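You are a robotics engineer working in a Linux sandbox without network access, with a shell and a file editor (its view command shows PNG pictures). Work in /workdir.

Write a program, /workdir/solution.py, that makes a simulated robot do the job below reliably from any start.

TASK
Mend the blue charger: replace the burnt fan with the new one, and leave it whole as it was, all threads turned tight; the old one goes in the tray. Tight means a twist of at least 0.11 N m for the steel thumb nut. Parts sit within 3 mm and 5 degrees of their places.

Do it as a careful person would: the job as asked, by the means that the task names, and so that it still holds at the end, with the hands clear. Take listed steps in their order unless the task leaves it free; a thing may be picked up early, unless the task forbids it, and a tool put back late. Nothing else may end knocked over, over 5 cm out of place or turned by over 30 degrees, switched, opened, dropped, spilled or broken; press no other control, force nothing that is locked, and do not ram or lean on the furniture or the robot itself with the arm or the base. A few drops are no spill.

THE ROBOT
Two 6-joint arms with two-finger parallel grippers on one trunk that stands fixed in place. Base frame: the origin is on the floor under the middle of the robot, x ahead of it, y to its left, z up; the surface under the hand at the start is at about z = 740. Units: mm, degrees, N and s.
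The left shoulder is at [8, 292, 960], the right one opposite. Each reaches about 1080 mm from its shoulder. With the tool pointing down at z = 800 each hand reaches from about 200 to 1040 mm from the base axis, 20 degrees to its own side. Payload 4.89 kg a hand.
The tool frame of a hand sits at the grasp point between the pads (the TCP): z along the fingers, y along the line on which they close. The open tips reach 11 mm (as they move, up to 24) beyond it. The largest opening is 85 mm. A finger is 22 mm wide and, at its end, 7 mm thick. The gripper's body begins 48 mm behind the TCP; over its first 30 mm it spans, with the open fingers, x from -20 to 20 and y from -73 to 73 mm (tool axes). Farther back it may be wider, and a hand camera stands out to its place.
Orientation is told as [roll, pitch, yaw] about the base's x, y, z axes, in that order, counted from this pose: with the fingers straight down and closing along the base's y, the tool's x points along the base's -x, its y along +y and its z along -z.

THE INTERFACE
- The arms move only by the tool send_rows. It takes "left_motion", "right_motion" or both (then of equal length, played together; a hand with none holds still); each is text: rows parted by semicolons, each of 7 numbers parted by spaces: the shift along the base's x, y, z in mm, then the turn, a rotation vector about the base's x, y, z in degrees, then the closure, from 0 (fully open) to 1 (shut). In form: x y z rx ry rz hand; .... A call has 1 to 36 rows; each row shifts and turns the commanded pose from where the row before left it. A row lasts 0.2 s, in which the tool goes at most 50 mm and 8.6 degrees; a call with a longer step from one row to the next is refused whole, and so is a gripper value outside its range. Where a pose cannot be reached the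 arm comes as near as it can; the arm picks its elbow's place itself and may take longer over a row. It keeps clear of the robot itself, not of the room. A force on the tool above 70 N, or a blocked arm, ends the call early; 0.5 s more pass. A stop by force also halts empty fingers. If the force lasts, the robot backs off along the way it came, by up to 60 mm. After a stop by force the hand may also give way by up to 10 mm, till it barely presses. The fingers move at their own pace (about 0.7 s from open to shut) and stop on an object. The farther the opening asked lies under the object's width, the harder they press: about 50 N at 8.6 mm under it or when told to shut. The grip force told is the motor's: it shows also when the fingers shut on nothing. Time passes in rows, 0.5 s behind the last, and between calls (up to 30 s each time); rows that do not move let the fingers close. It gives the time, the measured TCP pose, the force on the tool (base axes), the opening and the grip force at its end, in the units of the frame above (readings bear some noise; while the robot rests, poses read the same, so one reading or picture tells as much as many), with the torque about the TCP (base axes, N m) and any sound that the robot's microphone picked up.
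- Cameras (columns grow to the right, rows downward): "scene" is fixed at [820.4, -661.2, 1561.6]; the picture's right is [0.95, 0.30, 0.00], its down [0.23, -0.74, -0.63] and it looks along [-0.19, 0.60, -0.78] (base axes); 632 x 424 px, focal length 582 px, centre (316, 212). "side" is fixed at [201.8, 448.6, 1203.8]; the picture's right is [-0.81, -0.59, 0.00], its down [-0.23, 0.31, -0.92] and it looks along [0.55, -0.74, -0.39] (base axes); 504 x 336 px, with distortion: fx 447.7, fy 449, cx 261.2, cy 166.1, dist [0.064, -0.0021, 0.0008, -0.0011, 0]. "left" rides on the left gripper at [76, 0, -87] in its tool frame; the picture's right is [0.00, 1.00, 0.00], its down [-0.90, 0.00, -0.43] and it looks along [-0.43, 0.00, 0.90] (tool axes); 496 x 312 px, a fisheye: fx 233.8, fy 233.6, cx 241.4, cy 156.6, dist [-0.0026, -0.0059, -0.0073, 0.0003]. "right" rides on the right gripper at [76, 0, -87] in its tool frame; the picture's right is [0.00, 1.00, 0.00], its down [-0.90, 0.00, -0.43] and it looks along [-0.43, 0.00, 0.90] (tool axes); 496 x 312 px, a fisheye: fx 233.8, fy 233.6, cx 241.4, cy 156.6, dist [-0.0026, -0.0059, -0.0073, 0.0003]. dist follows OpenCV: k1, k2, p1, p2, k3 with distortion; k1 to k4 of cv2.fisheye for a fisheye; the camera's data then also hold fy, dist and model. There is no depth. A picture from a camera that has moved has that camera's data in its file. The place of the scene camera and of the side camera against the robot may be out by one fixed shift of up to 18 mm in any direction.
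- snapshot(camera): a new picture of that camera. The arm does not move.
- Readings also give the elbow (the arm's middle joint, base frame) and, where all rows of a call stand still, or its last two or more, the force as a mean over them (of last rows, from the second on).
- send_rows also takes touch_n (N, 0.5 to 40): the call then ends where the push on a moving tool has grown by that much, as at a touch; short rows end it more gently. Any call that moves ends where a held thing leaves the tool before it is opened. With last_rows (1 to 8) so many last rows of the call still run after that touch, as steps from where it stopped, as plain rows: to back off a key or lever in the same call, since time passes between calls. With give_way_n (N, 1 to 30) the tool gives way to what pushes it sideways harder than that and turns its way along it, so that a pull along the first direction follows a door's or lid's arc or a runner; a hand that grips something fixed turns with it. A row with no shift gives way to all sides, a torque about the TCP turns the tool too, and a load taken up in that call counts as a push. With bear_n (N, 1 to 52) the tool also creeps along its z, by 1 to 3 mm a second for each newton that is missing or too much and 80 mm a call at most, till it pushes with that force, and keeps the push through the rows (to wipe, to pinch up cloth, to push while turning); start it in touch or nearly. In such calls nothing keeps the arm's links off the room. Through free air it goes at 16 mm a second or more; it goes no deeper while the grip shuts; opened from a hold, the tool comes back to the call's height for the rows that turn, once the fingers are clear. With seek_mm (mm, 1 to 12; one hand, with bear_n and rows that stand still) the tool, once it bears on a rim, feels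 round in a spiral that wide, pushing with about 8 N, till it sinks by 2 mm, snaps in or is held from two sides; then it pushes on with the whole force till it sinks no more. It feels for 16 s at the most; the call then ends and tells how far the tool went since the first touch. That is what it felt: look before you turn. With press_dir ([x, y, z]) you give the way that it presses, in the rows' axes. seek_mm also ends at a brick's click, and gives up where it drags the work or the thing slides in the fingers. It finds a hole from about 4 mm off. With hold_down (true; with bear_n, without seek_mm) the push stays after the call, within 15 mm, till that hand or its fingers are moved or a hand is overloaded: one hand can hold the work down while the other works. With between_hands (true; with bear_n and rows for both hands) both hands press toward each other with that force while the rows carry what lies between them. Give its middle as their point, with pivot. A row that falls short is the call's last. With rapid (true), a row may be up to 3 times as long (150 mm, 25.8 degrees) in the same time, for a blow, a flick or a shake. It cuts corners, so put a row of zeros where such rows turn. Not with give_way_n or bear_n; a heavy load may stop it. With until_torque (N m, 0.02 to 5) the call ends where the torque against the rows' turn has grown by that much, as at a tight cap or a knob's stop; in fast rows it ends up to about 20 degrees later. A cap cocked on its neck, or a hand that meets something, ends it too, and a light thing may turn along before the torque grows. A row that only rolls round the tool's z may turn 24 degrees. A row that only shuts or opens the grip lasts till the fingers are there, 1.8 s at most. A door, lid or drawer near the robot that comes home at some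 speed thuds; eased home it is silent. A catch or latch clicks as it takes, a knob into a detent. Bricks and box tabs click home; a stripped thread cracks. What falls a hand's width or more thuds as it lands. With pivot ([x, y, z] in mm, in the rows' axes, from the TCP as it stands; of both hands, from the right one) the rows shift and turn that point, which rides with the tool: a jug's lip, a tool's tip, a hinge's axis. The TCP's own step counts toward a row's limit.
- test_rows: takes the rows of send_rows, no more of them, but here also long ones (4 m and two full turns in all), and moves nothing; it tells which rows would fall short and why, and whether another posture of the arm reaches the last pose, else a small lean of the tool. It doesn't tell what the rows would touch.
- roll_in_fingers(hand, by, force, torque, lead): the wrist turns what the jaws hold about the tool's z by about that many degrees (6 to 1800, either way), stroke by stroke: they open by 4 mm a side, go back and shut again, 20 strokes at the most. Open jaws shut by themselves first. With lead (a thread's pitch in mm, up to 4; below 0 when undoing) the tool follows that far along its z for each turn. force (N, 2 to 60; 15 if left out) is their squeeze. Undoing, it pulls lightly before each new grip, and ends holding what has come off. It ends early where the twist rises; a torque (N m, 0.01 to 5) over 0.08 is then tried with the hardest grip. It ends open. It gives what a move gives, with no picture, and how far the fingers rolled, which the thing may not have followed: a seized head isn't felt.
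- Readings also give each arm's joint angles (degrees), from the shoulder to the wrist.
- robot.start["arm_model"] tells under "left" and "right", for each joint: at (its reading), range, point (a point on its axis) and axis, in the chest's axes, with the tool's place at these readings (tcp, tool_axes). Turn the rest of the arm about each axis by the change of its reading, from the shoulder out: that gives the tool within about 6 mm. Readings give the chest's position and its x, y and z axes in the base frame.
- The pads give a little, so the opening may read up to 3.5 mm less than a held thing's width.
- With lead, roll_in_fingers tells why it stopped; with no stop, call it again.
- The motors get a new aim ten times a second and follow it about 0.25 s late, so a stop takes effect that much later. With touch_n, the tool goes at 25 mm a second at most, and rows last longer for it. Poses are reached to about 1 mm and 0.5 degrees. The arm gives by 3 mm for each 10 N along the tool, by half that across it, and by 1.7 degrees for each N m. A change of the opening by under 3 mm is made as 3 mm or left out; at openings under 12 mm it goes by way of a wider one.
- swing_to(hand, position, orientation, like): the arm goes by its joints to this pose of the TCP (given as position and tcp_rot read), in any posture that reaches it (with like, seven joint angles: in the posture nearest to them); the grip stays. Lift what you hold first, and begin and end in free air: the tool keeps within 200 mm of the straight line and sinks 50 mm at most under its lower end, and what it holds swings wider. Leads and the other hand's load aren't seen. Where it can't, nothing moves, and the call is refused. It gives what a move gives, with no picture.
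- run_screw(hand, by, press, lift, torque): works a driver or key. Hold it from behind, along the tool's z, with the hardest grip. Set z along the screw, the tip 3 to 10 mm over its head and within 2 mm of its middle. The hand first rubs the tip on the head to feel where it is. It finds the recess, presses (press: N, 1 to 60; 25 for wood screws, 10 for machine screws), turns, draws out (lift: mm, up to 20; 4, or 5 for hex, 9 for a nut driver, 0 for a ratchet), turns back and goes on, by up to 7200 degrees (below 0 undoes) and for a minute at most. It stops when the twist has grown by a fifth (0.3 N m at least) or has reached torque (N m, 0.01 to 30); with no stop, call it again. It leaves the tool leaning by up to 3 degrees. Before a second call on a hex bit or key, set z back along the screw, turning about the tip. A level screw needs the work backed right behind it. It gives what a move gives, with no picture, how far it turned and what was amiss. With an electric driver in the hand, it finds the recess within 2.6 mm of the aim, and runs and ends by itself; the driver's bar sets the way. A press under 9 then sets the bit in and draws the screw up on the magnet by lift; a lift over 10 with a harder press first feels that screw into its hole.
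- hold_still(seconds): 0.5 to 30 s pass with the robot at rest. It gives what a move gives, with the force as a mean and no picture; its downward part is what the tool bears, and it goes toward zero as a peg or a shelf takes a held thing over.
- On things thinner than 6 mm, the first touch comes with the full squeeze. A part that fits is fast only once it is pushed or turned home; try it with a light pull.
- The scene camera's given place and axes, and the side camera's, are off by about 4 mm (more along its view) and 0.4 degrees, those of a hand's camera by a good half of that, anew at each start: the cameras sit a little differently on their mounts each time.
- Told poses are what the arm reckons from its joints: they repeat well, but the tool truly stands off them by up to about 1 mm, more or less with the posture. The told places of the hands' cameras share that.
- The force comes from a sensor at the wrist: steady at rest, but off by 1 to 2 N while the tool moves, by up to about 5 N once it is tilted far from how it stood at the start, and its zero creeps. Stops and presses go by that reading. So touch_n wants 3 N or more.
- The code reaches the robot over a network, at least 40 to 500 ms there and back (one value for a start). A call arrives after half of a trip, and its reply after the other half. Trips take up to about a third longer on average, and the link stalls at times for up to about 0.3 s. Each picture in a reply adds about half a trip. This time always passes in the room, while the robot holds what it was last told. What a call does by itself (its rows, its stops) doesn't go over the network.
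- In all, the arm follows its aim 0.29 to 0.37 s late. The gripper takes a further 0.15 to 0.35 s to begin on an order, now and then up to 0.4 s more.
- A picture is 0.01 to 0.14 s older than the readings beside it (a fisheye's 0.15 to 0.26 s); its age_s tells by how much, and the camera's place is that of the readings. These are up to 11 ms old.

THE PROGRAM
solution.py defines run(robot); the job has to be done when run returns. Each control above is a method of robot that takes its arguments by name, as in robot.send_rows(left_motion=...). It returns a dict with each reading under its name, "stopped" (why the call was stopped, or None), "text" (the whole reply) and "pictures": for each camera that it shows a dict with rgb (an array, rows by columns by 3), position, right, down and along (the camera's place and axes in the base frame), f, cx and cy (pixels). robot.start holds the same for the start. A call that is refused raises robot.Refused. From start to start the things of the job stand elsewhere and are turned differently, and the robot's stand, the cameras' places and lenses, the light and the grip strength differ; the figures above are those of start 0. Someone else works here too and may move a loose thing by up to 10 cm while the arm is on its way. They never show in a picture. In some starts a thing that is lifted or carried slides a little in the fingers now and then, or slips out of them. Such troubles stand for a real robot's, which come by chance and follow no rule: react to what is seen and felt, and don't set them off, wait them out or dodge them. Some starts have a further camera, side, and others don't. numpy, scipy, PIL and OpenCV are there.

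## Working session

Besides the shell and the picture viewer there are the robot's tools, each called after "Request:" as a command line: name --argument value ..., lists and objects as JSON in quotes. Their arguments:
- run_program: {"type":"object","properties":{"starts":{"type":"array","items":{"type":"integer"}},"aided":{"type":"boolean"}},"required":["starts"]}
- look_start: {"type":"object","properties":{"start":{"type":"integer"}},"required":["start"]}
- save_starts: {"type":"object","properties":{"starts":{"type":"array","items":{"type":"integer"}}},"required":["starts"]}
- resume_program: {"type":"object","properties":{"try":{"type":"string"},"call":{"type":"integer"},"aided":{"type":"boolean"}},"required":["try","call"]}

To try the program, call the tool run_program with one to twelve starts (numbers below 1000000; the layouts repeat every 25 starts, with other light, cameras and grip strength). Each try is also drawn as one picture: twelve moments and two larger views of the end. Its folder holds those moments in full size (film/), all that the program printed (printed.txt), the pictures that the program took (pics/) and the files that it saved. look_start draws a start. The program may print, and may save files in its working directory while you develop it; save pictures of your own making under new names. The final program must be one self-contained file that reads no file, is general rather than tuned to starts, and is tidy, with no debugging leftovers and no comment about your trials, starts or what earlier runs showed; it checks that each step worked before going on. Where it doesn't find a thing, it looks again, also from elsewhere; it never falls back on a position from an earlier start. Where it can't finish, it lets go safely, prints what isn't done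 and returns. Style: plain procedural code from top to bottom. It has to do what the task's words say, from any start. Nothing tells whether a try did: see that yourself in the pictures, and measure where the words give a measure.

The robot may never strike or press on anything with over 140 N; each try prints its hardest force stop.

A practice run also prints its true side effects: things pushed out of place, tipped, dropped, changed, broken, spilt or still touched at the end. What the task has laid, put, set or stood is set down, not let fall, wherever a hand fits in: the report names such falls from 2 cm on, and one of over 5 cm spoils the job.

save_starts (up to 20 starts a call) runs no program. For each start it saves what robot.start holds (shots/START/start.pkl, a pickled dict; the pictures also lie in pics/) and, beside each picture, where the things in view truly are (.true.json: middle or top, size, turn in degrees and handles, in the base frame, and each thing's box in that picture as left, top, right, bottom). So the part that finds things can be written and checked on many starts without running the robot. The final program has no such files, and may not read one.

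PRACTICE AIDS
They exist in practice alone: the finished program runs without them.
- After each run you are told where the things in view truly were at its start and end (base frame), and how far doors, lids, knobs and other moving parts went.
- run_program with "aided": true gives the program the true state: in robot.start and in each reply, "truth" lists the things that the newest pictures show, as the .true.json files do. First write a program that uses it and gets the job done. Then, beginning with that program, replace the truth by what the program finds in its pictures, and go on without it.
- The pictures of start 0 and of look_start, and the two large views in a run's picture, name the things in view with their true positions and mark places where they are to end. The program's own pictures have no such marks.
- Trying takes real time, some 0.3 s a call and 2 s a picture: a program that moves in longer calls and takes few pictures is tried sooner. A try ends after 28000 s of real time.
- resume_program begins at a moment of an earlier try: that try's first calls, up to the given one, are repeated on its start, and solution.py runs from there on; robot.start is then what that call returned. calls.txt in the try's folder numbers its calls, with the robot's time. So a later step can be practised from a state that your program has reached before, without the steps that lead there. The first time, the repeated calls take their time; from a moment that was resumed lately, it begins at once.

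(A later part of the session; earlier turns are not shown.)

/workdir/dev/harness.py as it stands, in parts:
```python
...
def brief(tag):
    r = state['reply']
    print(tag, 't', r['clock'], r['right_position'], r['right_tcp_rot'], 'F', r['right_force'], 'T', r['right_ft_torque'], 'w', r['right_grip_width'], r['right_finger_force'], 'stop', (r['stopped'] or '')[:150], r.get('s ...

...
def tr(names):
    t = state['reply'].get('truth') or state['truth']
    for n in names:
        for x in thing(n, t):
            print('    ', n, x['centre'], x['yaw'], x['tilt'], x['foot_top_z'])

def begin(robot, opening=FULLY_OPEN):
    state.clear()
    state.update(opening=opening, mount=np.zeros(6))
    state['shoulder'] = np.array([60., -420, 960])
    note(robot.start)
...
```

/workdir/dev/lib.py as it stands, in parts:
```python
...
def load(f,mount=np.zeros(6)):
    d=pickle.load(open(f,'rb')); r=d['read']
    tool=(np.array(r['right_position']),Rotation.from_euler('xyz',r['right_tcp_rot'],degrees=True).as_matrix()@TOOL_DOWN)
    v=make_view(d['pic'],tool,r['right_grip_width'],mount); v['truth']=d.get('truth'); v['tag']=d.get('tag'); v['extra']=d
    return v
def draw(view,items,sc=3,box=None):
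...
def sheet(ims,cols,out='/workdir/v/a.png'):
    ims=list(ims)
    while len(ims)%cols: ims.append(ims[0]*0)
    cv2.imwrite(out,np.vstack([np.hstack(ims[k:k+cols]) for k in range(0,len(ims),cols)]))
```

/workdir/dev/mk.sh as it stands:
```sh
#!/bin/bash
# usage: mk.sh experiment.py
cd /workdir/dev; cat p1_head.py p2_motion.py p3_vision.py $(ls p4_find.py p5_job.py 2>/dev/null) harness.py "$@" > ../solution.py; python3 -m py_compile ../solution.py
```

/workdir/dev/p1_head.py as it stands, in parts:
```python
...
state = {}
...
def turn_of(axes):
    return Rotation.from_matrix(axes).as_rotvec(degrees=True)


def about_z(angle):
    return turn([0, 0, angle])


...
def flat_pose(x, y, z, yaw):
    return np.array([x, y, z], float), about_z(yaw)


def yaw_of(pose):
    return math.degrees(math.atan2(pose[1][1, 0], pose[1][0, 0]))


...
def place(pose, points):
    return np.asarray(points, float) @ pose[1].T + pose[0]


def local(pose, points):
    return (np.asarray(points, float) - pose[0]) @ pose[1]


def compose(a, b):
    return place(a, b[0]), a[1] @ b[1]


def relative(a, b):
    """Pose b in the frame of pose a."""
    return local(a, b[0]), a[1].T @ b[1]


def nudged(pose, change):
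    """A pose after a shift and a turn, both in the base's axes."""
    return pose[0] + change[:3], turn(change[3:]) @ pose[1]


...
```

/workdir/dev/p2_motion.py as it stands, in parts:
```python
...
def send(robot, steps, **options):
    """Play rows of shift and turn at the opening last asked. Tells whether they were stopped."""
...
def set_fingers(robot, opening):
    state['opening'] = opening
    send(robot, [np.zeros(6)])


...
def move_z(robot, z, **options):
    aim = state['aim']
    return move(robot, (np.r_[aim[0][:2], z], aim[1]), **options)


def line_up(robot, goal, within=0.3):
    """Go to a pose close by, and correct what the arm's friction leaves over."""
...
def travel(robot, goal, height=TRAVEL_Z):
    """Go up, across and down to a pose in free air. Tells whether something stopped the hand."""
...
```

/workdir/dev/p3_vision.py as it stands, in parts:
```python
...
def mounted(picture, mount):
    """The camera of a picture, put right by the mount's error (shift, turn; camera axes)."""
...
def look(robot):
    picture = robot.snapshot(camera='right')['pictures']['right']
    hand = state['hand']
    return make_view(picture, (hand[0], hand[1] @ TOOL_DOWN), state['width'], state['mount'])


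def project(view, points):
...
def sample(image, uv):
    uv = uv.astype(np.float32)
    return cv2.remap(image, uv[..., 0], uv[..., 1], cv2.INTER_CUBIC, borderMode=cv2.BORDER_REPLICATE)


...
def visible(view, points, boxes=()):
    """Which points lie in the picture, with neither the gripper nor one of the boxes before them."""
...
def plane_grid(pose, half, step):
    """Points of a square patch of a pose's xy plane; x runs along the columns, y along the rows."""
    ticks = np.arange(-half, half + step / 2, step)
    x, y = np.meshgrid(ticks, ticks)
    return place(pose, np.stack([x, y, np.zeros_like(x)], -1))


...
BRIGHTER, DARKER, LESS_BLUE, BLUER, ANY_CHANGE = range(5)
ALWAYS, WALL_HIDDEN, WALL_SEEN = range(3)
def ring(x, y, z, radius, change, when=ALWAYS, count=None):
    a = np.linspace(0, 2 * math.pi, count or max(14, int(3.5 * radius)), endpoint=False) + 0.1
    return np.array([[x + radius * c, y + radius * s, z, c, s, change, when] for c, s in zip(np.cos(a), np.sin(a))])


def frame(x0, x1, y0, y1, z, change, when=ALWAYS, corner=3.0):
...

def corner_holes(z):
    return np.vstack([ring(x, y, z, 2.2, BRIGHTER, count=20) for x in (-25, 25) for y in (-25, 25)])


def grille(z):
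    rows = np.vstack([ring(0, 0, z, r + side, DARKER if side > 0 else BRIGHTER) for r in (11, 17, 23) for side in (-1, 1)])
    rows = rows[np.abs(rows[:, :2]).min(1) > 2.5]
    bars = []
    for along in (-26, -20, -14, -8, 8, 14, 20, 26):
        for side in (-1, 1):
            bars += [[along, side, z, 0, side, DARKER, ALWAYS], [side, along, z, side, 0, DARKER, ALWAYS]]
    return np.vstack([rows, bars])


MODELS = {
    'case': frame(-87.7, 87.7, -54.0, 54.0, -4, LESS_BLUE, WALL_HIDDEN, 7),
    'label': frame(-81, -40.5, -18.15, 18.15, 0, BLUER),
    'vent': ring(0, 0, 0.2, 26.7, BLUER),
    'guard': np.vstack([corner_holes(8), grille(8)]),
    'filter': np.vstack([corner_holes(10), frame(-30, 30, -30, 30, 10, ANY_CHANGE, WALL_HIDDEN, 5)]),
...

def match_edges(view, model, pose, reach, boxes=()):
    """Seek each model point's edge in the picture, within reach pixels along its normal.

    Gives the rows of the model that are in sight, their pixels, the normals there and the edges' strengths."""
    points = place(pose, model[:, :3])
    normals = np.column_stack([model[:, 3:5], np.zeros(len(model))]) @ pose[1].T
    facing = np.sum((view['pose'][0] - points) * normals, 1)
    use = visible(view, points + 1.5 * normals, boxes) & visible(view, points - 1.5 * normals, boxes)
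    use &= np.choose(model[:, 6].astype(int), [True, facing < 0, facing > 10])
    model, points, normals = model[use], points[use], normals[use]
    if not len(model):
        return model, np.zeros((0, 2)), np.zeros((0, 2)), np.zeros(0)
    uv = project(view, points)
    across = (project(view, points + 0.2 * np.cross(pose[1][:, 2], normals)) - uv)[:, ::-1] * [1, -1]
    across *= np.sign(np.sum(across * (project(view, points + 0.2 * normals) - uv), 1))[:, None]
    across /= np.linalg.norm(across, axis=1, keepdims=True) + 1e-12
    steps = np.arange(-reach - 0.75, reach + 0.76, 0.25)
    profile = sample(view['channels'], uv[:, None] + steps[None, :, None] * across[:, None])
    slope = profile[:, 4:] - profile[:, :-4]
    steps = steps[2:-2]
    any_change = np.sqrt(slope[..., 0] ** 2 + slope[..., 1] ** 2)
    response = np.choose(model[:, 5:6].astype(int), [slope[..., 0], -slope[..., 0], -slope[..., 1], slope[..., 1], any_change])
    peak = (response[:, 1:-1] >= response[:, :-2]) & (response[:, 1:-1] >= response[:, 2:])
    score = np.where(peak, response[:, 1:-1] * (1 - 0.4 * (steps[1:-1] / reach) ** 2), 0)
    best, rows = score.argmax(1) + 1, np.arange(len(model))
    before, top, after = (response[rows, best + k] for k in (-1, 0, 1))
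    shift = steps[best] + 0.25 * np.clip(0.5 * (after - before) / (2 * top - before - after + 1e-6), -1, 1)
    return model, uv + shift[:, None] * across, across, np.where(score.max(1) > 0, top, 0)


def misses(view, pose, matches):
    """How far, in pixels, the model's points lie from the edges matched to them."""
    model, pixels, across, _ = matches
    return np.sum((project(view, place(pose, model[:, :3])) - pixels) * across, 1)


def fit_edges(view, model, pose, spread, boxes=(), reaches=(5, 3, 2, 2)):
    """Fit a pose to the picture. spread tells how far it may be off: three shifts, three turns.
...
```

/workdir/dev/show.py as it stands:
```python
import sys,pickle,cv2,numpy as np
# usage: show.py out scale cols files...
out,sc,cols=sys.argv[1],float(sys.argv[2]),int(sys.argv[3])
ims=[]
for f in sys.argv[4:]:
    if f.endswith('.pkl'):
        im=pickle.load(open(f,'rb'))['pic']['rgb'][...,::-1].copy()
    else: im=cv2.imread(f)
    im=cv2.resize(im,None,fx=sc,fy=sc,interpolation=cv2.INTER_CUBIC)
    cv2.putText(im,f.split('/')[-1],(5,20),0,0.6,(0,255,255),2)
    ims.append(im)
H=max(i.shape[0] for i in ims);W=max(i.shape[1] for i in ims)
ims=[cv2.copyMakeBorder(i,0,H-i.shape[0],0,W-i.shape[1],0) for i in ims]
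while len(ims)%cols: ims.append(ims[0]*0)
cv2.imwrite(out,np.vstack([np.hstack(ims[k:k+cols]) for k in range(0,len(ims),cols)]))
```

```bash
cd /workdir/dev; cat > t10.py <<'E'
from lib import *
def T(v,n):
    t=v['truth']; t=t['things'] if isinstance(t,dict) else t
    r=[x for x in t if x['name']==n and 'centre' in x]
    return r
if __name__=='__main__':
  for f in sorted(glob.glob('../runs/010_start49/*.pkl')):
    v=load(f); print(f[-14:],v['tool'][0],[x['centre'] for x in T(v,'new fan')],v['extra']['read']['clock'])
  def feat(c): return np.array([np.log(c[1]),np.log(c[2]/c[0]),np.log(c[1]/np.sqrt(c[0]*c[2]))])
  for d in sorted(glob.glob('../runs/009*')+glob.glob('../runs/010*')):
    v=load(glob.glob(d+'/003*.pkl')[0]); c=T(v,'blue charger')[0]; C=flat_pose(*c['centre'][:2],798,c['yaw'])
    def col(v,pts): return np.median(sample(v['rgb'],project(v,np.array(pts)[None]))[0],0)+2
    o=load(glob.glob(d+'/001*.pkl')[0])
    G=plane_grid(flat_pose(700,-120,742,0),130,4).reshape(-1,3); m=col(o,G[visible(o,G)]); M=feat(m)
    s='%s mat %s'%(d[-2:],m.astype(int))
    s+=' blue %s'%(feat(col(v,place(C,[[x,y,0] for x in (-70,-50) for y in (-40,-30,30,40)])))-M)
    s+=' guard %s'%(feat(col(v,place(C,[[x,y,43] for x,y in ((-27,20),(-20,27),(27,-20),(20,-27),(-22,21))])))-M)
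    try:
        w=load(glob.glob(d+'/011*.pkl')[0]); t=T(w,'tray')[0]; s+=' tray %s'%(feat(col(w,plane_grid(flat_pose(*t['centre'][:2],746,0),25,5).reshape(-1,3)))-M)
        w=load(glob.glob(d+'/012*.pkl')[0]); t=T(w,'new fan')[0]; F=flat_pose(*t['centre'][:2],766,t['yaw']); s+=' hub %s'%(feat(col(w,plane_grid((place(F,[-4.5,0,0]),F[1]),4,1).reshape(-1,3)))-M)
        s+=' black %s'%(feat(col(w,place(F,[[-4.5+20*np.cos(a),20*np.sin(a),0] for a in range(20)])))-M)
    except IndexError: pass
    print(s)
E
python3 t10.py; cd ..; python3 dev/show.py v/a.png 0.8 4 runs/010*/001*.pkl
```

```text
9/001_out0.pkl [ 634.5 -119.8 1050.2] [[618.0, -315.0, 754.0]] 5.1
9/002_out1.pkl [ 834.6 -120.6 1049.9] [[618.0, -315.0, 754.0]] 7.1
49/003_ch0.pkl [ 712.5 -154.2  960.4] [[618.0, -315.0, 754.0]] 10.8
49/004_ch1.pkl [ 712.6 -154.1  895. ] [[618.0, -315.0, 754.0]] 12.2
49/005_ch2.pkl [ 712.6 -154.   895.1] [[618.0, -315.0, 754.0]] 15.5
49/006_ch3.pkl [ 712.6 -154.2  959.9] [[618.0, -315.0, 754.0]] 17.8
49/007_ch4.pkl [ 712.9 -154.2  894.7] [[618.0, -315.0, 754.0]] 21.1
49/008_ch5.pkl [ 713.1 -153.9  960.1] [[618.0, -315.0, 754.0]] 23.4
49/009_ch6.pkl [ 712.7 -154.3  894.8] [[618.0, -315.0, 754.0]] 26.7
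49/010_ch7.pkl [ 722.3 -115.8  884.9] [[618.0, -315.0, 754.0]] 34.3
9/011_tray.pkl [ 874.9 -174.3  899.8] [[618.0, -315.0, 754.0]] 38.9
012_fan_hi.pkl [ 621.8 -316.8  899.7] [[618.0, -315.0, 754.0]] 41.3
13_fan_mid.pkl [ 621.8 -317.3  815. ] [[686.0, -322.0, 754.0]] 45.5
014_fan_at.pkl [ 622.  -317.1  769. ] [[703.0, -323.0, 754.0]] 48.5
5_fan_held.pkl [ 621.7 -317.2  830.5] [[703.0, -323.0, 754.0]] 51.9
26 mat [124 115 106] blue [-0.6   1.13 -0.08] guard [-0.14  0.28 -0.02] tray [ 0.14 -1.26  0.52] hub [-0.05  1.69  0.23] black [-2.14 -0.05 -0.06]
27 mat [125 107  94] blue [-0.45  1.12 -0.11] guard [-0.24  0.29 -0.04] tray [ 0.13 -1.27  0.52] hub [-0.3   1.72  0.23] black [-2.67  0.19 -0.1 ]
28 mat [109 108 106] blue [-0.47  1.05 -0.08] guard [-0.1   0.25 -0.02]
29 mat [160 137 101] blue [-0.68  1.29 -0.13] guard [-0.2   0.39 -0.07] tray [-0.02 -1.19  0.51] hub [-0.2   1.69  0.16] black [-2.2   0.25 -0.02]
25 mat [160 146 137] blue [-0.44  1.03 -0.04] guard [-0.1   0.2   0.02] tray [ 0.17 -1.28  0.55] hub [-0.12  1.54  0.27] black [-2.05 -0.05  0.03]
30 mat [163 152 126] blue [-0.68  1.22 -0.12] guard [-0.32  0.35 -0.07] tray [-0.17 -1.16  0.47] hub [-0.25  1.72  0.2 ] black [-2.2   0.29 -0.09]
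31 mat [120 113 103] blue [-0.6   1.02 -0.07] guard [-0.11  0.18 -0.  ] tray [ 0.17 -1.36  0.55] hub [-0.1   1.52  0.22] black [-2.21  0.05  0.03]
32 mat [116 107  96] blue [-0.57  1.17 -0.08] guard [-0.15  0.38 -0.01] tray [ 0.23 -1.24  0.52] hub [-0.13  1.65  0.2 ] black [-2.18  0.13  0.03]
34 mat [175 148 110] blue [-0.63  1.22 -0.14] guard [-0.14  0.38 -0.07] tray [ 0.19 -1.12  0.46] hub [-0.26  1.72  0.18] black [-2.37  0.13 -0.2 ]
35 mat [146 124 102] blue [-0.69  1.22 -0.09] guard [-0.12  0.34 -0.05] tray [-0.02 -1.23  0.52] hub [-0.12  1.72  0.21] black [-2.05  0.07 -0.03]
36 mat [196 170 134] blue [-0.66  1.17 -0.12] guard [-0.16  0.32 -0.06] tray [-0.07 -1.19  0.49] hub [-0.17  1.65  0.19] black [-2.26  0.24 -0.04]
40 mat [171 147 116] blue [-0.8   1.28 -0.11] guard [-0.29  0.36 -0.08] tray [ 0.02 -1.16  0.49] hub [-0.28  1.71  0.17] black [-2.21  0.19 -0.1 ]
42 mat [161 146 105] blue [-0.85  1.38 -0.14] guard [-0.43  0.52 -0.14] tray [-0.06 -1.08  0.47] hub [-0.34  1.88  0.15] black [-2.54  0.36 -0.1 ]
43 mat [203 179 158] blue [-0.53  1.14 -0.06] guard [-0.1   0.34 -0.01] tray [ 0.02 -1.15  0.52] hub [-0.18  1.57  0.23] black [-2.01  0.09  0.02]
47 mat [93 86 78] blue [-0.44  1.08 -0.07] guard [-0.05  0.2  -0.01] tray [ 0.45 -1.38  0.55] hub [0.02 1.57 0.22] black [-2.37 -0.08  0.03]
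49 mat [144 135 129] blue [-0.57  1.17 -0.03] guard [-0.1   0.25 -0.01] tray [ 0.14 -1.26  0.53] hub [-0.17  1.59  0.25] black [-2.1   0.14 -0.02]
```

View /workdir/v/a.png

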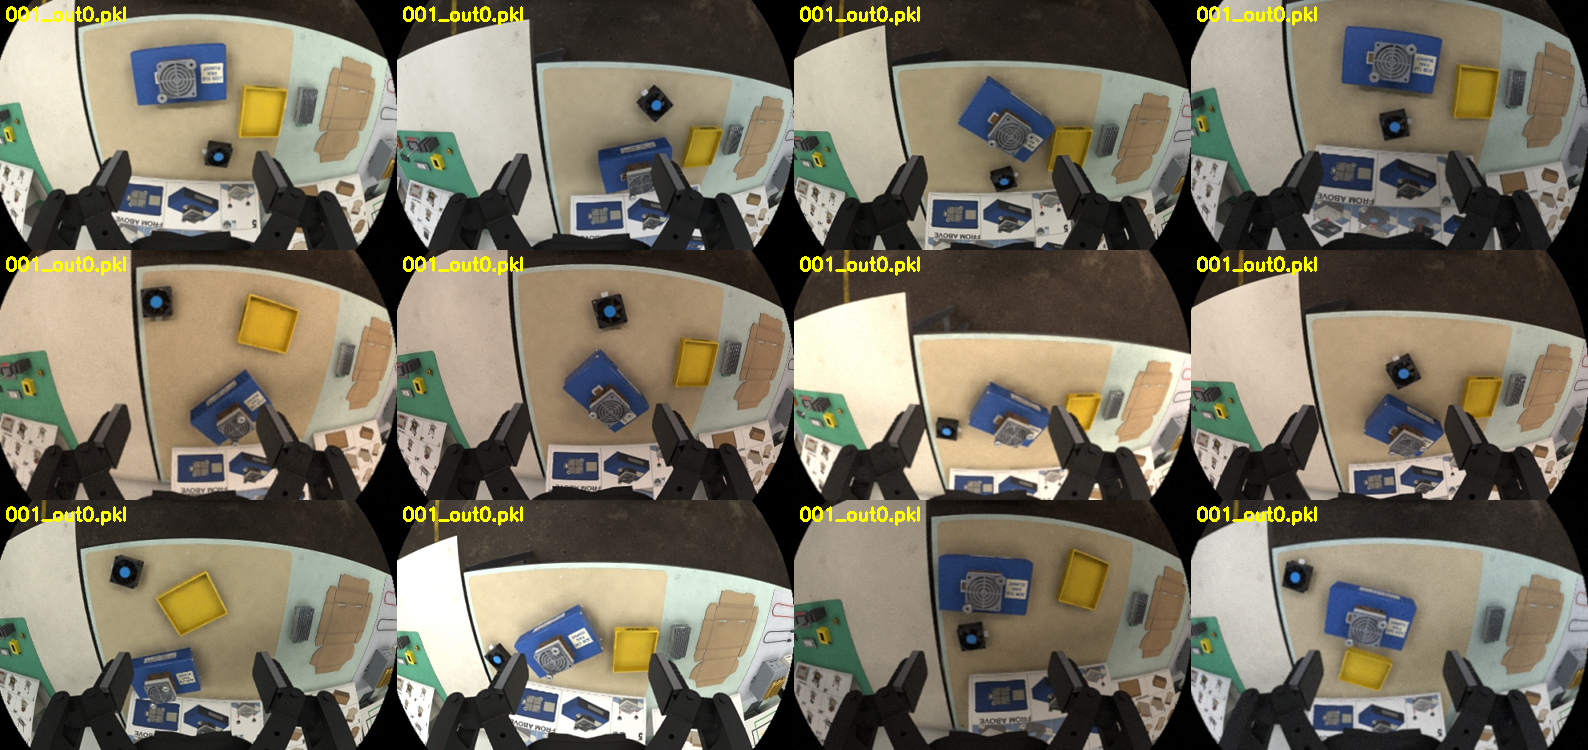

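```bash
cd /workdir/dev; python3 - <<'E'
p='p3_vision.py'; s=open(p).read()
a=s.index('def corner_holes'); b=s.index('def grille')
s=s[:a]+'''def corner_holes(z, signs=((1, 1), (-1, -1), (1, -1), (-1, 1))):
    return np.vstack([ring(25 * x, 25 * y, z, 2.2, BRIGHTER, count=20) for x, y in signs])


'''+s[b:]
open(p,'w').write(s)
E
cat > t11.py <<'E'
from t10 import *
FREE=((1,-1),(-1,1))
parts={'label':MODELS['label'],'grille':grille(43),'holes':corner_holes(43,FREE),
 'nuthole':np.vstack([ring(s,s,57,2.4,BRIGHTER,count=20) for s in (-25,25)]),
 'nutrim':np.vstack([ring(s,s,57,8,ANY_CHANGE,WALL_HIDDEN) for s in (-25,25)])}
def boxes(C): return [(C,(-31,-31,0),(31,31,42))]+[(C,(s-8,s-8,43),(s+8,s+8,56.5)) for s in (-25,25)]
model=np.vstack([parts['label'],parts['grille'],parts['holes']])
def calib(V,C,extra=False):
    x=np.zeros(12)
    Ms=[]
    for v in V:
        P,q,n=fit_edges(v,np.vstack([MODELS['label'],MODELS['case']]),C,[5,5,0,0,0,3],boxes(C),(8,5,3))
        P,q,n=fit_edges(v,model,P,[2,2,3,.3,.3,1],boxes(P),(3,2,2))
        Ms.append(match_edges(v,model,P,2,boxes(P)))
    def poses(x):
        P=nudged(C,np.r_[x[6:8],0,0,0,x[8]]); return P,nudged(P,np.r_[x[9:11],0,0,0,x[11]])
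    def res(x):
        P,G=poses(x); out=[]
        for v,m in zip(V,Ms):
            w=mounted(v['picture'],x[:6]); out.append(np.where(m[0][:,2]>20,misses(w,G,m),misses(w,P,m))*np.clip(m[3]/8,0,1))
        return np.concatenate(out+[x[:3]/2.5,x[3:6]/0.15,x[9:]/0.5])
    s=least_squares(res,x,loss='soft_l1',f_scale=0.3)
    return s.x,poses(s.x),np.sqrt(np.mean(s.fun**2))
if __name__=='__main__':
  out={}
  for d in sorted(glob.glob('../runs/009*')+glob.glob('../runs/010*')):
    F=sorted(glob.glob(d+'/*_ch?.pkl')); V=[load(f) for f in F]; c=T(V[0],'blue charger')[0]; C=flat_pose(*c['centre'][:2],798,c['yaw'])
    x,(P,G),r=calib(V,C); out[d]=(x[:6],P,G)
    V=[load(f,x[:6]) for f in F]
    e=np.array([np.r_[local(P,(p:=fit_edges(v,model,P,[2,2,0,0,0,1],boxes(P),(2,2))[0])[0])[:2],yaw_of(p)-yaw_of(P)] for v in V])
    print(d[-2:],'mount',x[:6],'dC',x[6:9],'guard',local(P,G[0])[:2],'%.2f'%x[11],'rms %.2f'%r,'sd',e.std(0))
  pickle.dump(out,open('cal.pkl','wb'))
E
time python3 t11.py
```

```text
26 mount [-1.85 -0.33  2.32 -0.41 -0.16  0.34] dC [ 1.    0.77 -0.74] guard [0.45 0.  ] 0.02 rms 0.40 sd [0.12 0.1  0.1 ]
27 mount [ 0.93  1.21 -5.72  0.03 -0.2   0.46] dC [-0.46 -0.19 -0.2 ] guard [0.12 0.13] 0.11 rms 1.21 sd [0.09 0.09 0.14]
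28 mount [-1.    1.1  -1.72 -0.17 -0.13  0.02] dC [-0.29  0.03 -0.18] guard [0.3  0.15] 0.08 rms 0.35 sd [0.11 0.06 0.15]
29 mount [-0.2  -0.04  2.11 -0.3   0.1   0.14] dC [ 0.68 -0.38 -0.25] guard [ 0.13 -0.07] -0.00 rms 0.37 sd [0.06 0.1  0.13]
25 mount [ 0.88  0.96 -1.33 -0.33  0.08  0.12] dC [-0.04  0.28 -0.32] guard [ 0.17 -0.05] 0.00 rms 0.41 sd [0.12 0.1  0.16]
30 mount [-0.8  -0.74 -2.87 -0.15  0.15 -0.26] dC [0.23 0.34 0.21] guard [ 0.2 -0. ] 0.06 rms 0.41 sd [0.16 0.11 0.08]
31 mount [-1.59 -1.04  3.33 -0.19  0.01  0.07] dC [ 0.16 -0.34 -0.4 ] guard [ 0.2 -0. ] -0.03 rms 0.38 sd [0.13 0.11 0.13]
32 mount [ 0.78  1.64 -0.24 -0.14 -0.08  0.33] dC [ 0.3   0.83 -0.11] guard [ 0.27 -0.02] -0.00 rms 0.43 sd [0.14 0.13 0.17]
34 mount [-0.51  0.24  3.01  0.03  0.26 -0.33] dC [-0.21 -0.13  0.46] guard [0.21 0.05] 0.08 rms 0.49 sd [0.11 0.15 0.13]
35 mount [-1.75 -0.19  0.05 -0.37  0.4  -0.16] dC [-0.22  0.08  0.48] guard [ 0.13 -0.07] -0.01 rms 0.38 sd [0.16 0.08 0.15]
36 mount [ 0.19 -0.54  1.06 -0.26  0.18 -0.6 ] dC [-0.34  0.33 -0.03] guard [0.2  0.03] 0.03 rms 0.49 sd [0.08 0.06 0.17]
40 mount [ 1.37 -0.85  4.03 -0.33  0.42 -0.05] dC [ 1.34  0.02 -0.09] guard [ 0.37 -0.05] 0.03 rms 0.40 sd [0.14 0.1  0.11]
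42 mount [-0.55 -0.34 -4.06 -0.41  0.26 -0.06] dC [0.14 1.28 0.47] guard [ 0.24 -0.1 ] -0.03 rms 0.36 sd [0.1  0.07 0.09]
43 mount [ 1.63 -0.51 -3.14 -0.2   0.06 -0.01] dC [0.3  0.98 0.27] guard [ 0.08 -0.07] 0.04 rms 0.34 sd [0.09 0.06 0.05]
47 mount [-0.7   0.72 -2.35 -0.43  0.26 -0.17] dC [-0.29  0.41  0.45] guard [ 0.17 -0.15] -0.09 rms 0.42 sd [0.09 0.05 0.14]
49 mount [ 1.78  1.48 -3.37 -0.15 -0.28  0.36] dC [-0.1   0.34 -0.87] guard [ 0.08 -0.01] 0.00 rms 0.52 sd [0.13 0.06 0.14]
real	0m11.801s
user	0m15.950s
sys	0m0.242s
```

```bash
cd /workdir/dev; cat > t12.py <<'E'
from t11 import *
from scipy.sparse import lil_matrix
cal=pickle.load(open('cal.pkl','rb')); D=[]
names=list(parts)
for d,(m,P,G) in cal.items():
    V=[load(f,m) for f in sorted(glob.glob(d+'/*_ch?.pkl'))]
    D.append((d,m,P,[(v['picture'],{k:match_edges(v,parts[k],P,2,boxes(P)) for k in names}) for v in V]))
pickle.dump(D,open('big.pkl','wb'))
# shared: label x0,x1,y,z ; grille w,z ; holes r,z ; nuthole r,z ; rim r
def res1(item,g,x):
    d,m,P,views=item; P=nudged(P,np.r_[x[6:8],0,x[9:11],x[8]]); out=[]
    for pic,Ms in views:
        w=mounted(pic,m+x[:6])
        for k in names:
            M=Ms[k][0].copy()
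            if not len(M): continue
            if k=='label': off=np.where(M[:,3]==-1,g[0],np.where(M[:,3]==1,g[1],g[2])); dz=g[3]
            if k=='grille': off=np.where(M[:,5]==DARKER,g[4],-g[4]); dz=g[5]
            if k=='holes': off=g[6]+0*M[:,0]; dz=g[7]
            if k=='nuthole': off=g[8]+0*M[:,0]; dz=g[9]
            if k=='nutrim': off=g[10]+0*M[:,0]; dz=g[9]
            M[:,:2]+=M[:,3:5]*off[:,None]; M[:,2]+=dz
            out.append(misses(w,P,(M,)+Ms[k][1:])*np.clip(Ms[k][3]/8,0,1)*(0.5 if k=='grille' else 1))
    return np.concatenate(out),np.r_[(m+x[:6])[:3]/2.5*3,(m+x[:6])[3:]/0.25*3,x[9:11]/0.2*3]
g=np.zeros(11); X=np.zeros((len(D),11))
for it in range(6):
    A=np.zeros((11*(len(D)+1),)*2); b=np.zeros(len(A)); tot=[]
    for i,item in enumerate(D):
        f=lambda p: np.concatenate(res1(item,p[:11],p[11:])); p=np.r_[g,X[i]]; r=f(p)
        J=np.column_stack([(f(p+0.01*e)-r)/0.01 for e in np.eye(22)])
        w=1/(1+(r/0.4)**2)/0.3**2; w[-8:]=1
        idx=np.r_[0:11,11*(i+1):11*(i+2)]; A[np.ix_(idx,idx)]+=J.T@(w[:,None]*J); b[idx]+=J.T@(w*r); tot.append(np.median(abs(r)))
    A[:11,:11]+=np.eye(11); s=-np.linalg.solve(A,b); g+=s[:11]; X+=s[11:].reshape(-1,11)
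    print(g,np.mean(tot))
M=np.array([d[1] for d in D])+X[:,:6]
print(M.mean(0),M.std(0)); print(np.c_[M,X[:,6:]])
E
time python3 t12.py
```

```text
[ 0.28 -0.15  0.13 -0.71  0.19 -0.2  -0.22 -0.04 -0.1  -0.42 -0.15] 0.1981119209941343
[ 0.33 -0.17  0.16 -0.94  0.22 -0.27 -0.27 -0.07 -0.14 -0.56 -0.2 ] 0.12524412608219826
[ 0.35 -0.17  0.17 -1.02  0.23 -0.29 -0.29 -0.08 -0.16 -0.63 -0.23] 0.12180329252168454
[ 0.35 -0.17  0.18 -1.05  0.23 -0.3  -0.29 -0.09 -0.18 -0.66 -0.25] 0.12117834359057185
[ 0.35 -0.17  0.18 -1.06  0.23 -0.3  -0.3  -0.09 -0.19 -0.67 -0.25] 0.12090124146998918
[ 0.35 -0.17  0.18 -1.06  0.23 -0.3  -0.3  -0.09 -0.19 -0.68 -0.26] 0.12074891450962426
[-0.03  0.29 -0.34 -0.16  0.06  0.02] [1.13 0.85 2.89 0.15 0.18 0.22]
[[-1.9  -0.26  2.56 -0.35 -0.15  0.31 -0.03 -0.32  0.05  0.13 -0.05]
 [ 0.81  1.48 -5.59  0.14 -0.17  0.35  0.17 -0.2   0.21 -0.04  0.02]
 [-1.04  1.09 -1.32 -0.13 -0.12 -0.01  0.27 -0.21  0.14 -0.03 -0.02]
 [-0.15  0.13  2.4  -0.21  0.08  0.14  0.19 -0.1  -0.01  0.05 -0.16]
 [ 0.91  1.04 -1.11 -0.26  0.07  0.11  0.01 -0.2   0.02 -0.01 -0.07]
 [-0.58 -0.63 -2.64 -0.07  0.08 -0.21  0.13 -0.2   0.01 -0.   -0.15]
 [-1.51 -0.9   3.61 -0.11 -0.02  0.08 -0.14 -0.18 -0.03 -0.02  0.01]
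 [ 0.7   1.75 -0.01 -0.07 -0.06  0.29 -0.01 -0.23  0.07  0.01 -0.05]
 [-0.3   0.35  3.19  0.11  0.19 -0.25  0.2  -0.09  0.01  0.05 -0.06]
 [-1.54 -0.07  0.19 -0.29  0.33 -0.09 -0.2  -0.1  -0.12 -0.09  0.05]
 [ 0.46 -0.46  1.19 -0.19  0.1  -0.49 -0.11 -0.14 -0.12  0.07  0.03]
 [ 1.46 -0.64  4.3  -0.23  0.38 -0.02 -0.13 -0.21 -0.02  0.05 -0.09]
 [-0.33 -0.26 -3.78 -0.34  0.19 -0.01 -0.01 -0.24 -0.11  0.02 -0.07]
 [ 1.64 -0.36 -2.96 -0.1   0.05 -0.01  0.07 -0.09  0.06  0.06 -0.14]
 [-0.77  0.76 -2.21 -0.37  0.27 -0.17 -0.14 -0.16 -0.08 -0.03 -0.02]
 [ 1.68  1.56 -3.3  -0.08 -0.25  0.25 -0.   -0.13  0.17 -0.08 -0.03]]
real	0m11.592s
user	0m18.595s
sys	0m0.427s
```

```bash
cd /workdir/dev; python3 - <<'E'
p='p3_vision.py'; s=open(p).read()
s=s.replace("frame(-81, -40.5, -18.15, 18.15, 0, BLUER)","frame(-81.3, -40.6, -18.3, 18.3, -0.7, BLUER)").replace("ring(25 * x, 25 * y, z, 2.2,","ring(25 * x, 25 * y, z, 2.05,")
s=s.replace("r + side, DARKER","r + 1.15 * side, DARKER").replace("[along, side, z, 0","[along, 1.15 * side, z, 0").replace("[side, along, z, side","[1.15 * side, along, z, side")
open(p,'w').write(s)
p='t11.py'; s=open(p).read()
s=s.replace("    x,(P,G),r=calib(V,C);","    x,(P,G),r=calib(V,C); x,(P,G),r=calib([load(f,x[:6]) for f in F],P);")
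open(p,'w').write(s)
E
python3 t11.py
cat > t13.py <<'E'
from t11 import *
cal=pickle.load(open('cal.pkl','rb')); D=[]
fp={'hub':ring(0,0,23.5,11.5,LESS_BLUE),'holes':corner_holes(25),'top':frame(-30,30,-30,30,25,BRIGHTER,WALL_HIDDEN,5)}
mod=np.vstack(list(fp.values())); ims=[]
for d,(m,P,G) in cal.items():
    F=sorted(glob.glob(d+'/*_fan_*.pkl'))
    if len(F)<4 or d.endswith('49'): continue
    V=[load(f,m) for f in F]; c=T(V[0],'new fan')[0]; P=flat_pose(*c['centre'][:2],742,c['yaw']); P=(place(P,[-4.5,0,0]),P[1])
    P,q,n=fit_edges(V[1],mod,P,[2,2,0,0,0,2])
    D.append((d,P,[(v,{k:match_edges(v,fp[k],P,2) for k in fp}) for v in V[:3]]))
    H=(V[3]['tool'][0]-V[2]['tool'][0]+P[0],P[1]); H,q,n=fit_edges(V[3],mod,H,[2,2,1,1,1,2])
    ims.append(draw(V[3],[(mod,H,[])],2,(150,110,340,270)))
sheet(ims,5)
def res1(item,g,x):
    d,P,views=item; P=nudged(P,np.r_[x[:2],0,0,0,x[2]]); out=[]
    for w,Ms in views:
        for i,k in enumerate(fp):
            M=Ms[k][0].copy()
            if not len(M): continue
            M[:,:2]+=M[:,3:5]*g[2*i]; M[:,2]+=g[2*i+1]
            out.append(misses(w,P,(M,)+Ms[k][1:])*np.clip(Ms[k][3]/8,0,1))
    return np.concatenate(out)
s=least_squares(lambda p:np.concatenate([res1(it,p[:6],p[6+3*i:9+3*i]) for i,it in enumerate(D)]),np.zeros(6+3*len(D)),loss='soft_l1',f_scale=0.3)
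print(s.x[:6],np.median(abs(s.fun)))
for it in D: print(it[0][-2:],[[np.median(Ms[k][3]).round(0) for k in fp] for w,Ms in it[2]])
E
python3 t13.py 2>&1 | sed 's/np.float..//g'
```

```text
26 mount [-1.76 -0.22  2.17 -0.37 -0.19  0.36] dC [ 0. -0.  0.] guard [ 0.34 -0.01] 0.02 rms 0.31 sd [0.1  0.1  0.08]
27 mount [ 0.98  1.47 -5.98  0.1  -0.22  0.45] dC [-0.07  0.02 -0.11] guard [0.04 0.09] 0.05 rms 0.29 sd [0.09 0.06 0.08]
28 mount [-0.96  1.18 -1.79 -0.14 -0.14  0.02] dC [ 0.02 -0.01  0.02] guard [0.14 0.1 ] 0.06 rms 0.28 sd [0.1  0.06 0.07]
29 mount [-0.19  0.06  1.95 -0.27  0.1   0.15] dC [-0.   -0.01 -0.01] guard [ 0.04 -0.06] 0.01 rms 0.28 sd [0.07 0.1  0.06]
25 mount [ 0.87  1.06 -1.48 -0.29  0.08  0.11] dC [-0.    0.01 -0.01] guard [ 0.04 -0.1 ] 0.01 rms 0.31 sd [0.13 0.08 0.1 ]
30 mount [-0.67 -0.61 -3.03 -0.1   0.11 -0.24] dC [-0.01 -0.01 -0.04] guard [ 0.08 -0.04] 0.05 rms 0.31 sd [0.16 0.11 0.03]
31 mount [-1.51 -0.9   3.22 -0.14 -0.02  0.08] dC [ 0.    0.01 -0.  ] guard [ 0.11 -0.02] -0.04 rms 0.29 sd [0.14 0.1  0.06]
32 mount [ 0.87  1.78 -0.37 -0.09 -0.11  0.36] dC [-0.  0. -0.] guard [ 0.13 -0.02] -0.01 rms 0.32 sd [0.14 0.12 0.09]
34 mount [-0.52  0.46  2.82  0.1   0.26 -0.33] dC [-0.    0.   -0.01] guard [0.11 0.04] 0.12 rms 0.38 sd [0.09 0.15 0.05]
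35 mount [-1.76 -0.08 -0.08 -0.33  0.41 -0.17] dC [-0.01  0.01 -0.02] guard [-0.01 -0.07] -0.01 rms 0.31 sd [0.17 0.07 0.09]
36 mount [ 0.2  -0.42  0.86 -0.21  0.18 -0.61] dC [-0.01  0.01 -0.01] guard [0.08 0.02] -0.00 rms 0.36 sd [0.09 0.04 0.1 ]
40 mount [ 1.44 -0.7   3.92 -0.28  0.39 -0.03] dC [ 0. -0.  0.] guard [ 0.24 -0.09] 0.03 rms 0.31 sd [0.14 0.1  0.06]
42 mount [-0.59 -0.31 -4.18 -0.38  0.27 -0.09] dC [0.01 0.01 0.02] guard [ 0.11 -0.1 ] 0.00 rms 0.28 sd [0.08 0.08 0.05]
43 mount [ 1.63 -0.41 -3.24 -0.16  0.06 -0.01] dC [0.01 0.   0.01] guard [-0.06 -0.1 ] 0.03 rms 0.26 sd [0.1  0.07 0.06]
47 mount [-0.77  0.78 -2.52 -0.4   0.28 -0.19] dC [-0.    0.01  0.01] guard [ 0.05 -0.14] -0.10 rms 0.31 sd [0.08 0.06 0.06]
49 mount [ 1.86  1.61 -3.6  -0.1  -0.31  0.39] dC [0.01 0.02 0.  ] guard [-0.03 -0.  ] 0.00 rms 0.40 sd [0.15 0.07 0.06]
[-0.26 -0.52 -0.04 -0.64 -0.1  -0.64] 0.1991231392993203
26 [[(39.0), (11.0), (29.0)], [(24.0), (10.0), (23.0)], [(16.0), (9.0), (20.0)]]
27 [[(28.0), (9.0), (22.0)], [(23.0), (8.0), (23.0)], [(16.0), (8.0), (17.0)]]
29 [[(34.0), (12.0), (26.0)], [(26.0), (14.0), (25.0)], [(21.0), (10.0), (18.0)]]
25 [[(39.0), (12.0), (32.0)], [(34.0), (12.0), (28.0)], [(28.0), (11.0), (26.0)]]
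30 [[(40.0), (12.0), (31.0)], [(21.0), (12.0), (25.0)], [(17.0), (12.0), (20.0)]]
31 [[(33.0), (12.0), (27.0)], [(22.0), (13.0), (26.0)], [(19.0), (10.0), (24.0)]]
32 [[(31.0), (10.0), (24.0)], [(24.0), (12.0), (26.0)], [(20.0), (9.0), (27.0)]]
34 [[(32.0), (10.0), (26.0)], [(24.0), (11.0), (23.0)], [(21.0), (10.0), (18.0)]]
35 [[(38.0), (11.0), (30.0)], [(29.0), (12.0), (24.0)], [(21.0), (10.0), (19.0)]]
36 [[(39.0), (12.0), (30.0)], [(33.0), (14.0), (28.0)], [(27.0), (10.0), (27.0)]]
40 [[(35.0), (11.0), (27.0)], [(23.0), (11.0), (23.0)], [(15.0), (10.0), (18.0)]]
42 [[(35.0), (11.0), (34.0)], [(25.0), (11.0), (26.0)], [(23.0), (7.0), (28.0)]]
43 [[(47.0), (14.0), (38.0)], [(35.0), (17.0), (31.0)], [(20.0), (15.0), (24.0)]]
47 [[(28.0), (10.0), (16.0)], [(20.0), (9.0), (14.0)], [(18.0), (7.0), (17.0)]]
```

View /workdir/v/a.png

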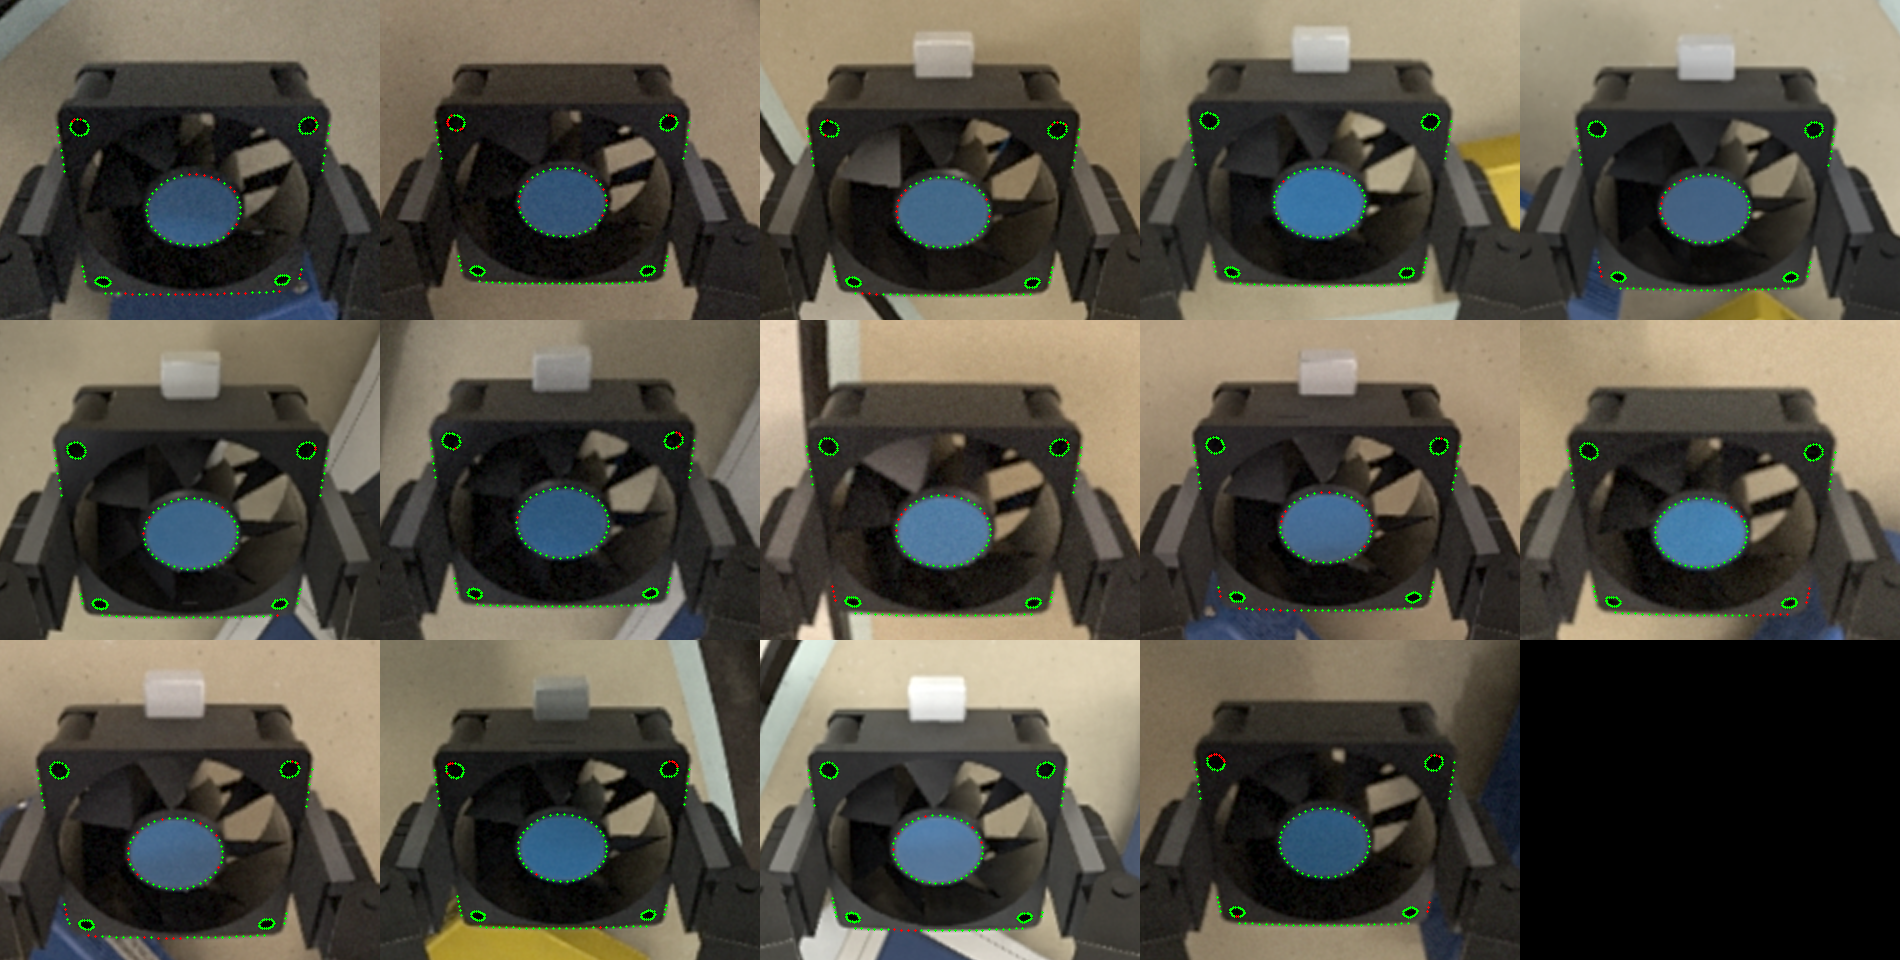

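```bash
cd /workdir/dev; python3 - <<'E'
p='p3_vision.py'; s=open(p).read()
a=s.index('MODELS = {'); b=s.index('def match_edges')
s=s[:a]+'''def square(z, change):
    return frame(-30, 30, -30, 30, z, change, WALL_HIDDEN, 5)


def raised(model, z):
    return model + [0, 0, z, 0, 0, 0, 0]


FREE_CORNERS = ((1, -1), (-1, 1))
CASE = frame(-87.7, 87.7, -54.0, 54.0, -4, LESS_BLUE, WALL_HIDDEN, 7)
LABEL = frame(-81.3, -40.6, -18.3, 18.3, -0.4, BLUER)
HUB = ring(0, 0, 23.6, 11.25, LESS_BLUE)
BORE = ring(0, 0, 14, 2.25, BRIGHTER, count=20)
LOOSE_MODELS = {
    'guard': np.vstack([corner_holes(8.5), square(8, ANY_CHANGE)]),
    'filter': np.vstack([corner_holes(10), square(10, ANY_CHANGE)]),
    'new fan': np.vstack([corner_holes(25), square(25, BRIGHTER), HUB]),
    'old fan': np.vstack([corner_holes(25), square(25, ANY_CHANGE)]),
    'nut': np.vstack([BORE, ring(0, 0, 14, 7.8, ANY_CHANGE, WALL_HIDDEN)]),
}
STACK_MODELS = {
    None: ring(0, 0, 0.2, 26.7, BLUER),
    'old fan': corner_holes(25, FREE_CORNERS),
    'new fan': np.vstack([corner_holes(25, FREE_CORNERS), HUB]),
    'filter': corner_holes(35, FREE_CORNERS),
    'guard': np.vstack([corner_holes(43.5, FREE_CORNERS), grille(43.3)]),
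}


'''+s[b:]
s=s.replace('''def raised(model, z):
    return model + [0, 0, z, 0, 0, 0, 0]


''','')
open(p,'w').write(s)
E
cat > e7.py <<'E'

def held(robot, name, guess):
    v = look(robot, 'held'); H = state['hand']
    p, q, n = fit_edges(v, LOOSE_MODELS[name], compose(H, guess), [2, 2, 1, 1, 1, 2])
    g = relative(H, p); print('held', name, g[0], turn_of(about_z(-yaw_of(g)) @ g[1]), round(yaw_of(g), 2), round(q, 2), n)
    return g

def charger(robot, C, top, yaw, hold=None):
    d = math.cos(math.radians(yaw - yaw_of(C)))
    eye = place(C, [-25 - 15 * d, 0, 0])
    travel(robot, flat_pose(*(eye + about_z(yaw) @ [76, 0, 0])[:2], 915, yaw))
    v = look(robot, 'charger')
    boxes = [(compose(state['hand'], hold), (-31, -31, 0), (40, 31, 25))] if hold else []
    P, q, n = fit_edges(v, np.vstack([LABEL, STACK_MODELS[top]]), C, [3, 3, 0, 0, 0, 2], boxes)
    print('charger', P[0], round(yaw_of(P), 2), round(q, 2), n)
    return P

def inv(p): return relative(p, (np.zeros(3), np.eye(3)))

def run(robot):
    begin(robot, 0)
    state['mount'] = np.array([-0.68, 2.41, 2.52, -0.32, 0.17, -0.02])
    C = flat_pose(620.9, -145.3, 798, -85.7)
    move_z(robot, 900)
    g = held(robot, 'new fan', flat_pose(0, 0, -27.2, 180))
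    g = flat_pose(*g[0], yaw_of(g))
    tests = [((1.0, 0, 0), 'touch', dict(touch_n=12)), ((0, 1.0, 0), 'bear', dict(bear_n=8, give_way_n=2)), ((0, 0, 1.5), 'bear', dict(bear_n=8, give_way_n=2)),
             ((1.2, 1.2, 0), 'bear', dict(bear_n=8, give_way_n=2)), ((-1.5, 1.5, 0), 'seek', dict(bear_n=8, seek_mm=3)), ((0, 0, 0), 'touch', dict(touch_n=3))]
    for (dx, dy, da), kind, opt in tests:
        C = charger(robot, C, None, 94, g)
        goal = compose(compose(C, flat_pose(dx, dy, 54, da)), inv(g))
        travel(robot, goal); line_up(robot, goal); print('--', dx, dy, da, opt, 'miss', goal[0] - state['hand'][0])
        z0 = goal[0][2]
        s = move_z(robot, z0 - 12, step=1.5, touch_n=3); brief('  first')
        if s:
            if kind == 'touch':
                move_z(robot, z0 - 14, step=1, **opt)
            else:
                send(robot, [np.zeros(6)] * (8 if kind == 'bear' else 2), **opt); state['aim'] = state['hand']
            brief('  then'); tr(['new fan', 'blue charger'])
            print(state['reply']['text'].split('\n')[0][:300] if kind == 'seek' else '')
        if (dx, dy, da) != (0, 0, 0):
            move_z(robot, z0 + 5, step=4, touch_n=15); brief('  out')
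            g = held(robot, 'new fan', g); g = flat_pose(*g[0], yaw_of(g))
    move_z(robot, z0 - 56, step=2, touch_n=3); brief('plug'); tr(['new fan'])
    for f in (6, 6, 6, 6):
        move_z(robot, state['hand'][0][2] - 5, step=0.5, touch_n=f); brief('push'); tr(['new fan'])
    move_z(robot, state['hand'][0][2] + 2, step=0.5, touch_n=22); brief('ease')
    move_z(robot, state['hand'][0][2] + 3, step=0.5, touch_n=4); brief('pull'); tr(['new fan'])
    send(robot, [np.zeros(6)] * 8, bear_n=15); brief('bear'); tr(['new fan']); state['aim'] = state['hand']
    set_fingers(robot, 72); brief('open')
    move_z(robot, 900)
    C = charger(robot, C, 'new fan', -86); tr(['new fan', 'blue charger'])
E
./mk.sh e7.py
```

```text
(no output)
```

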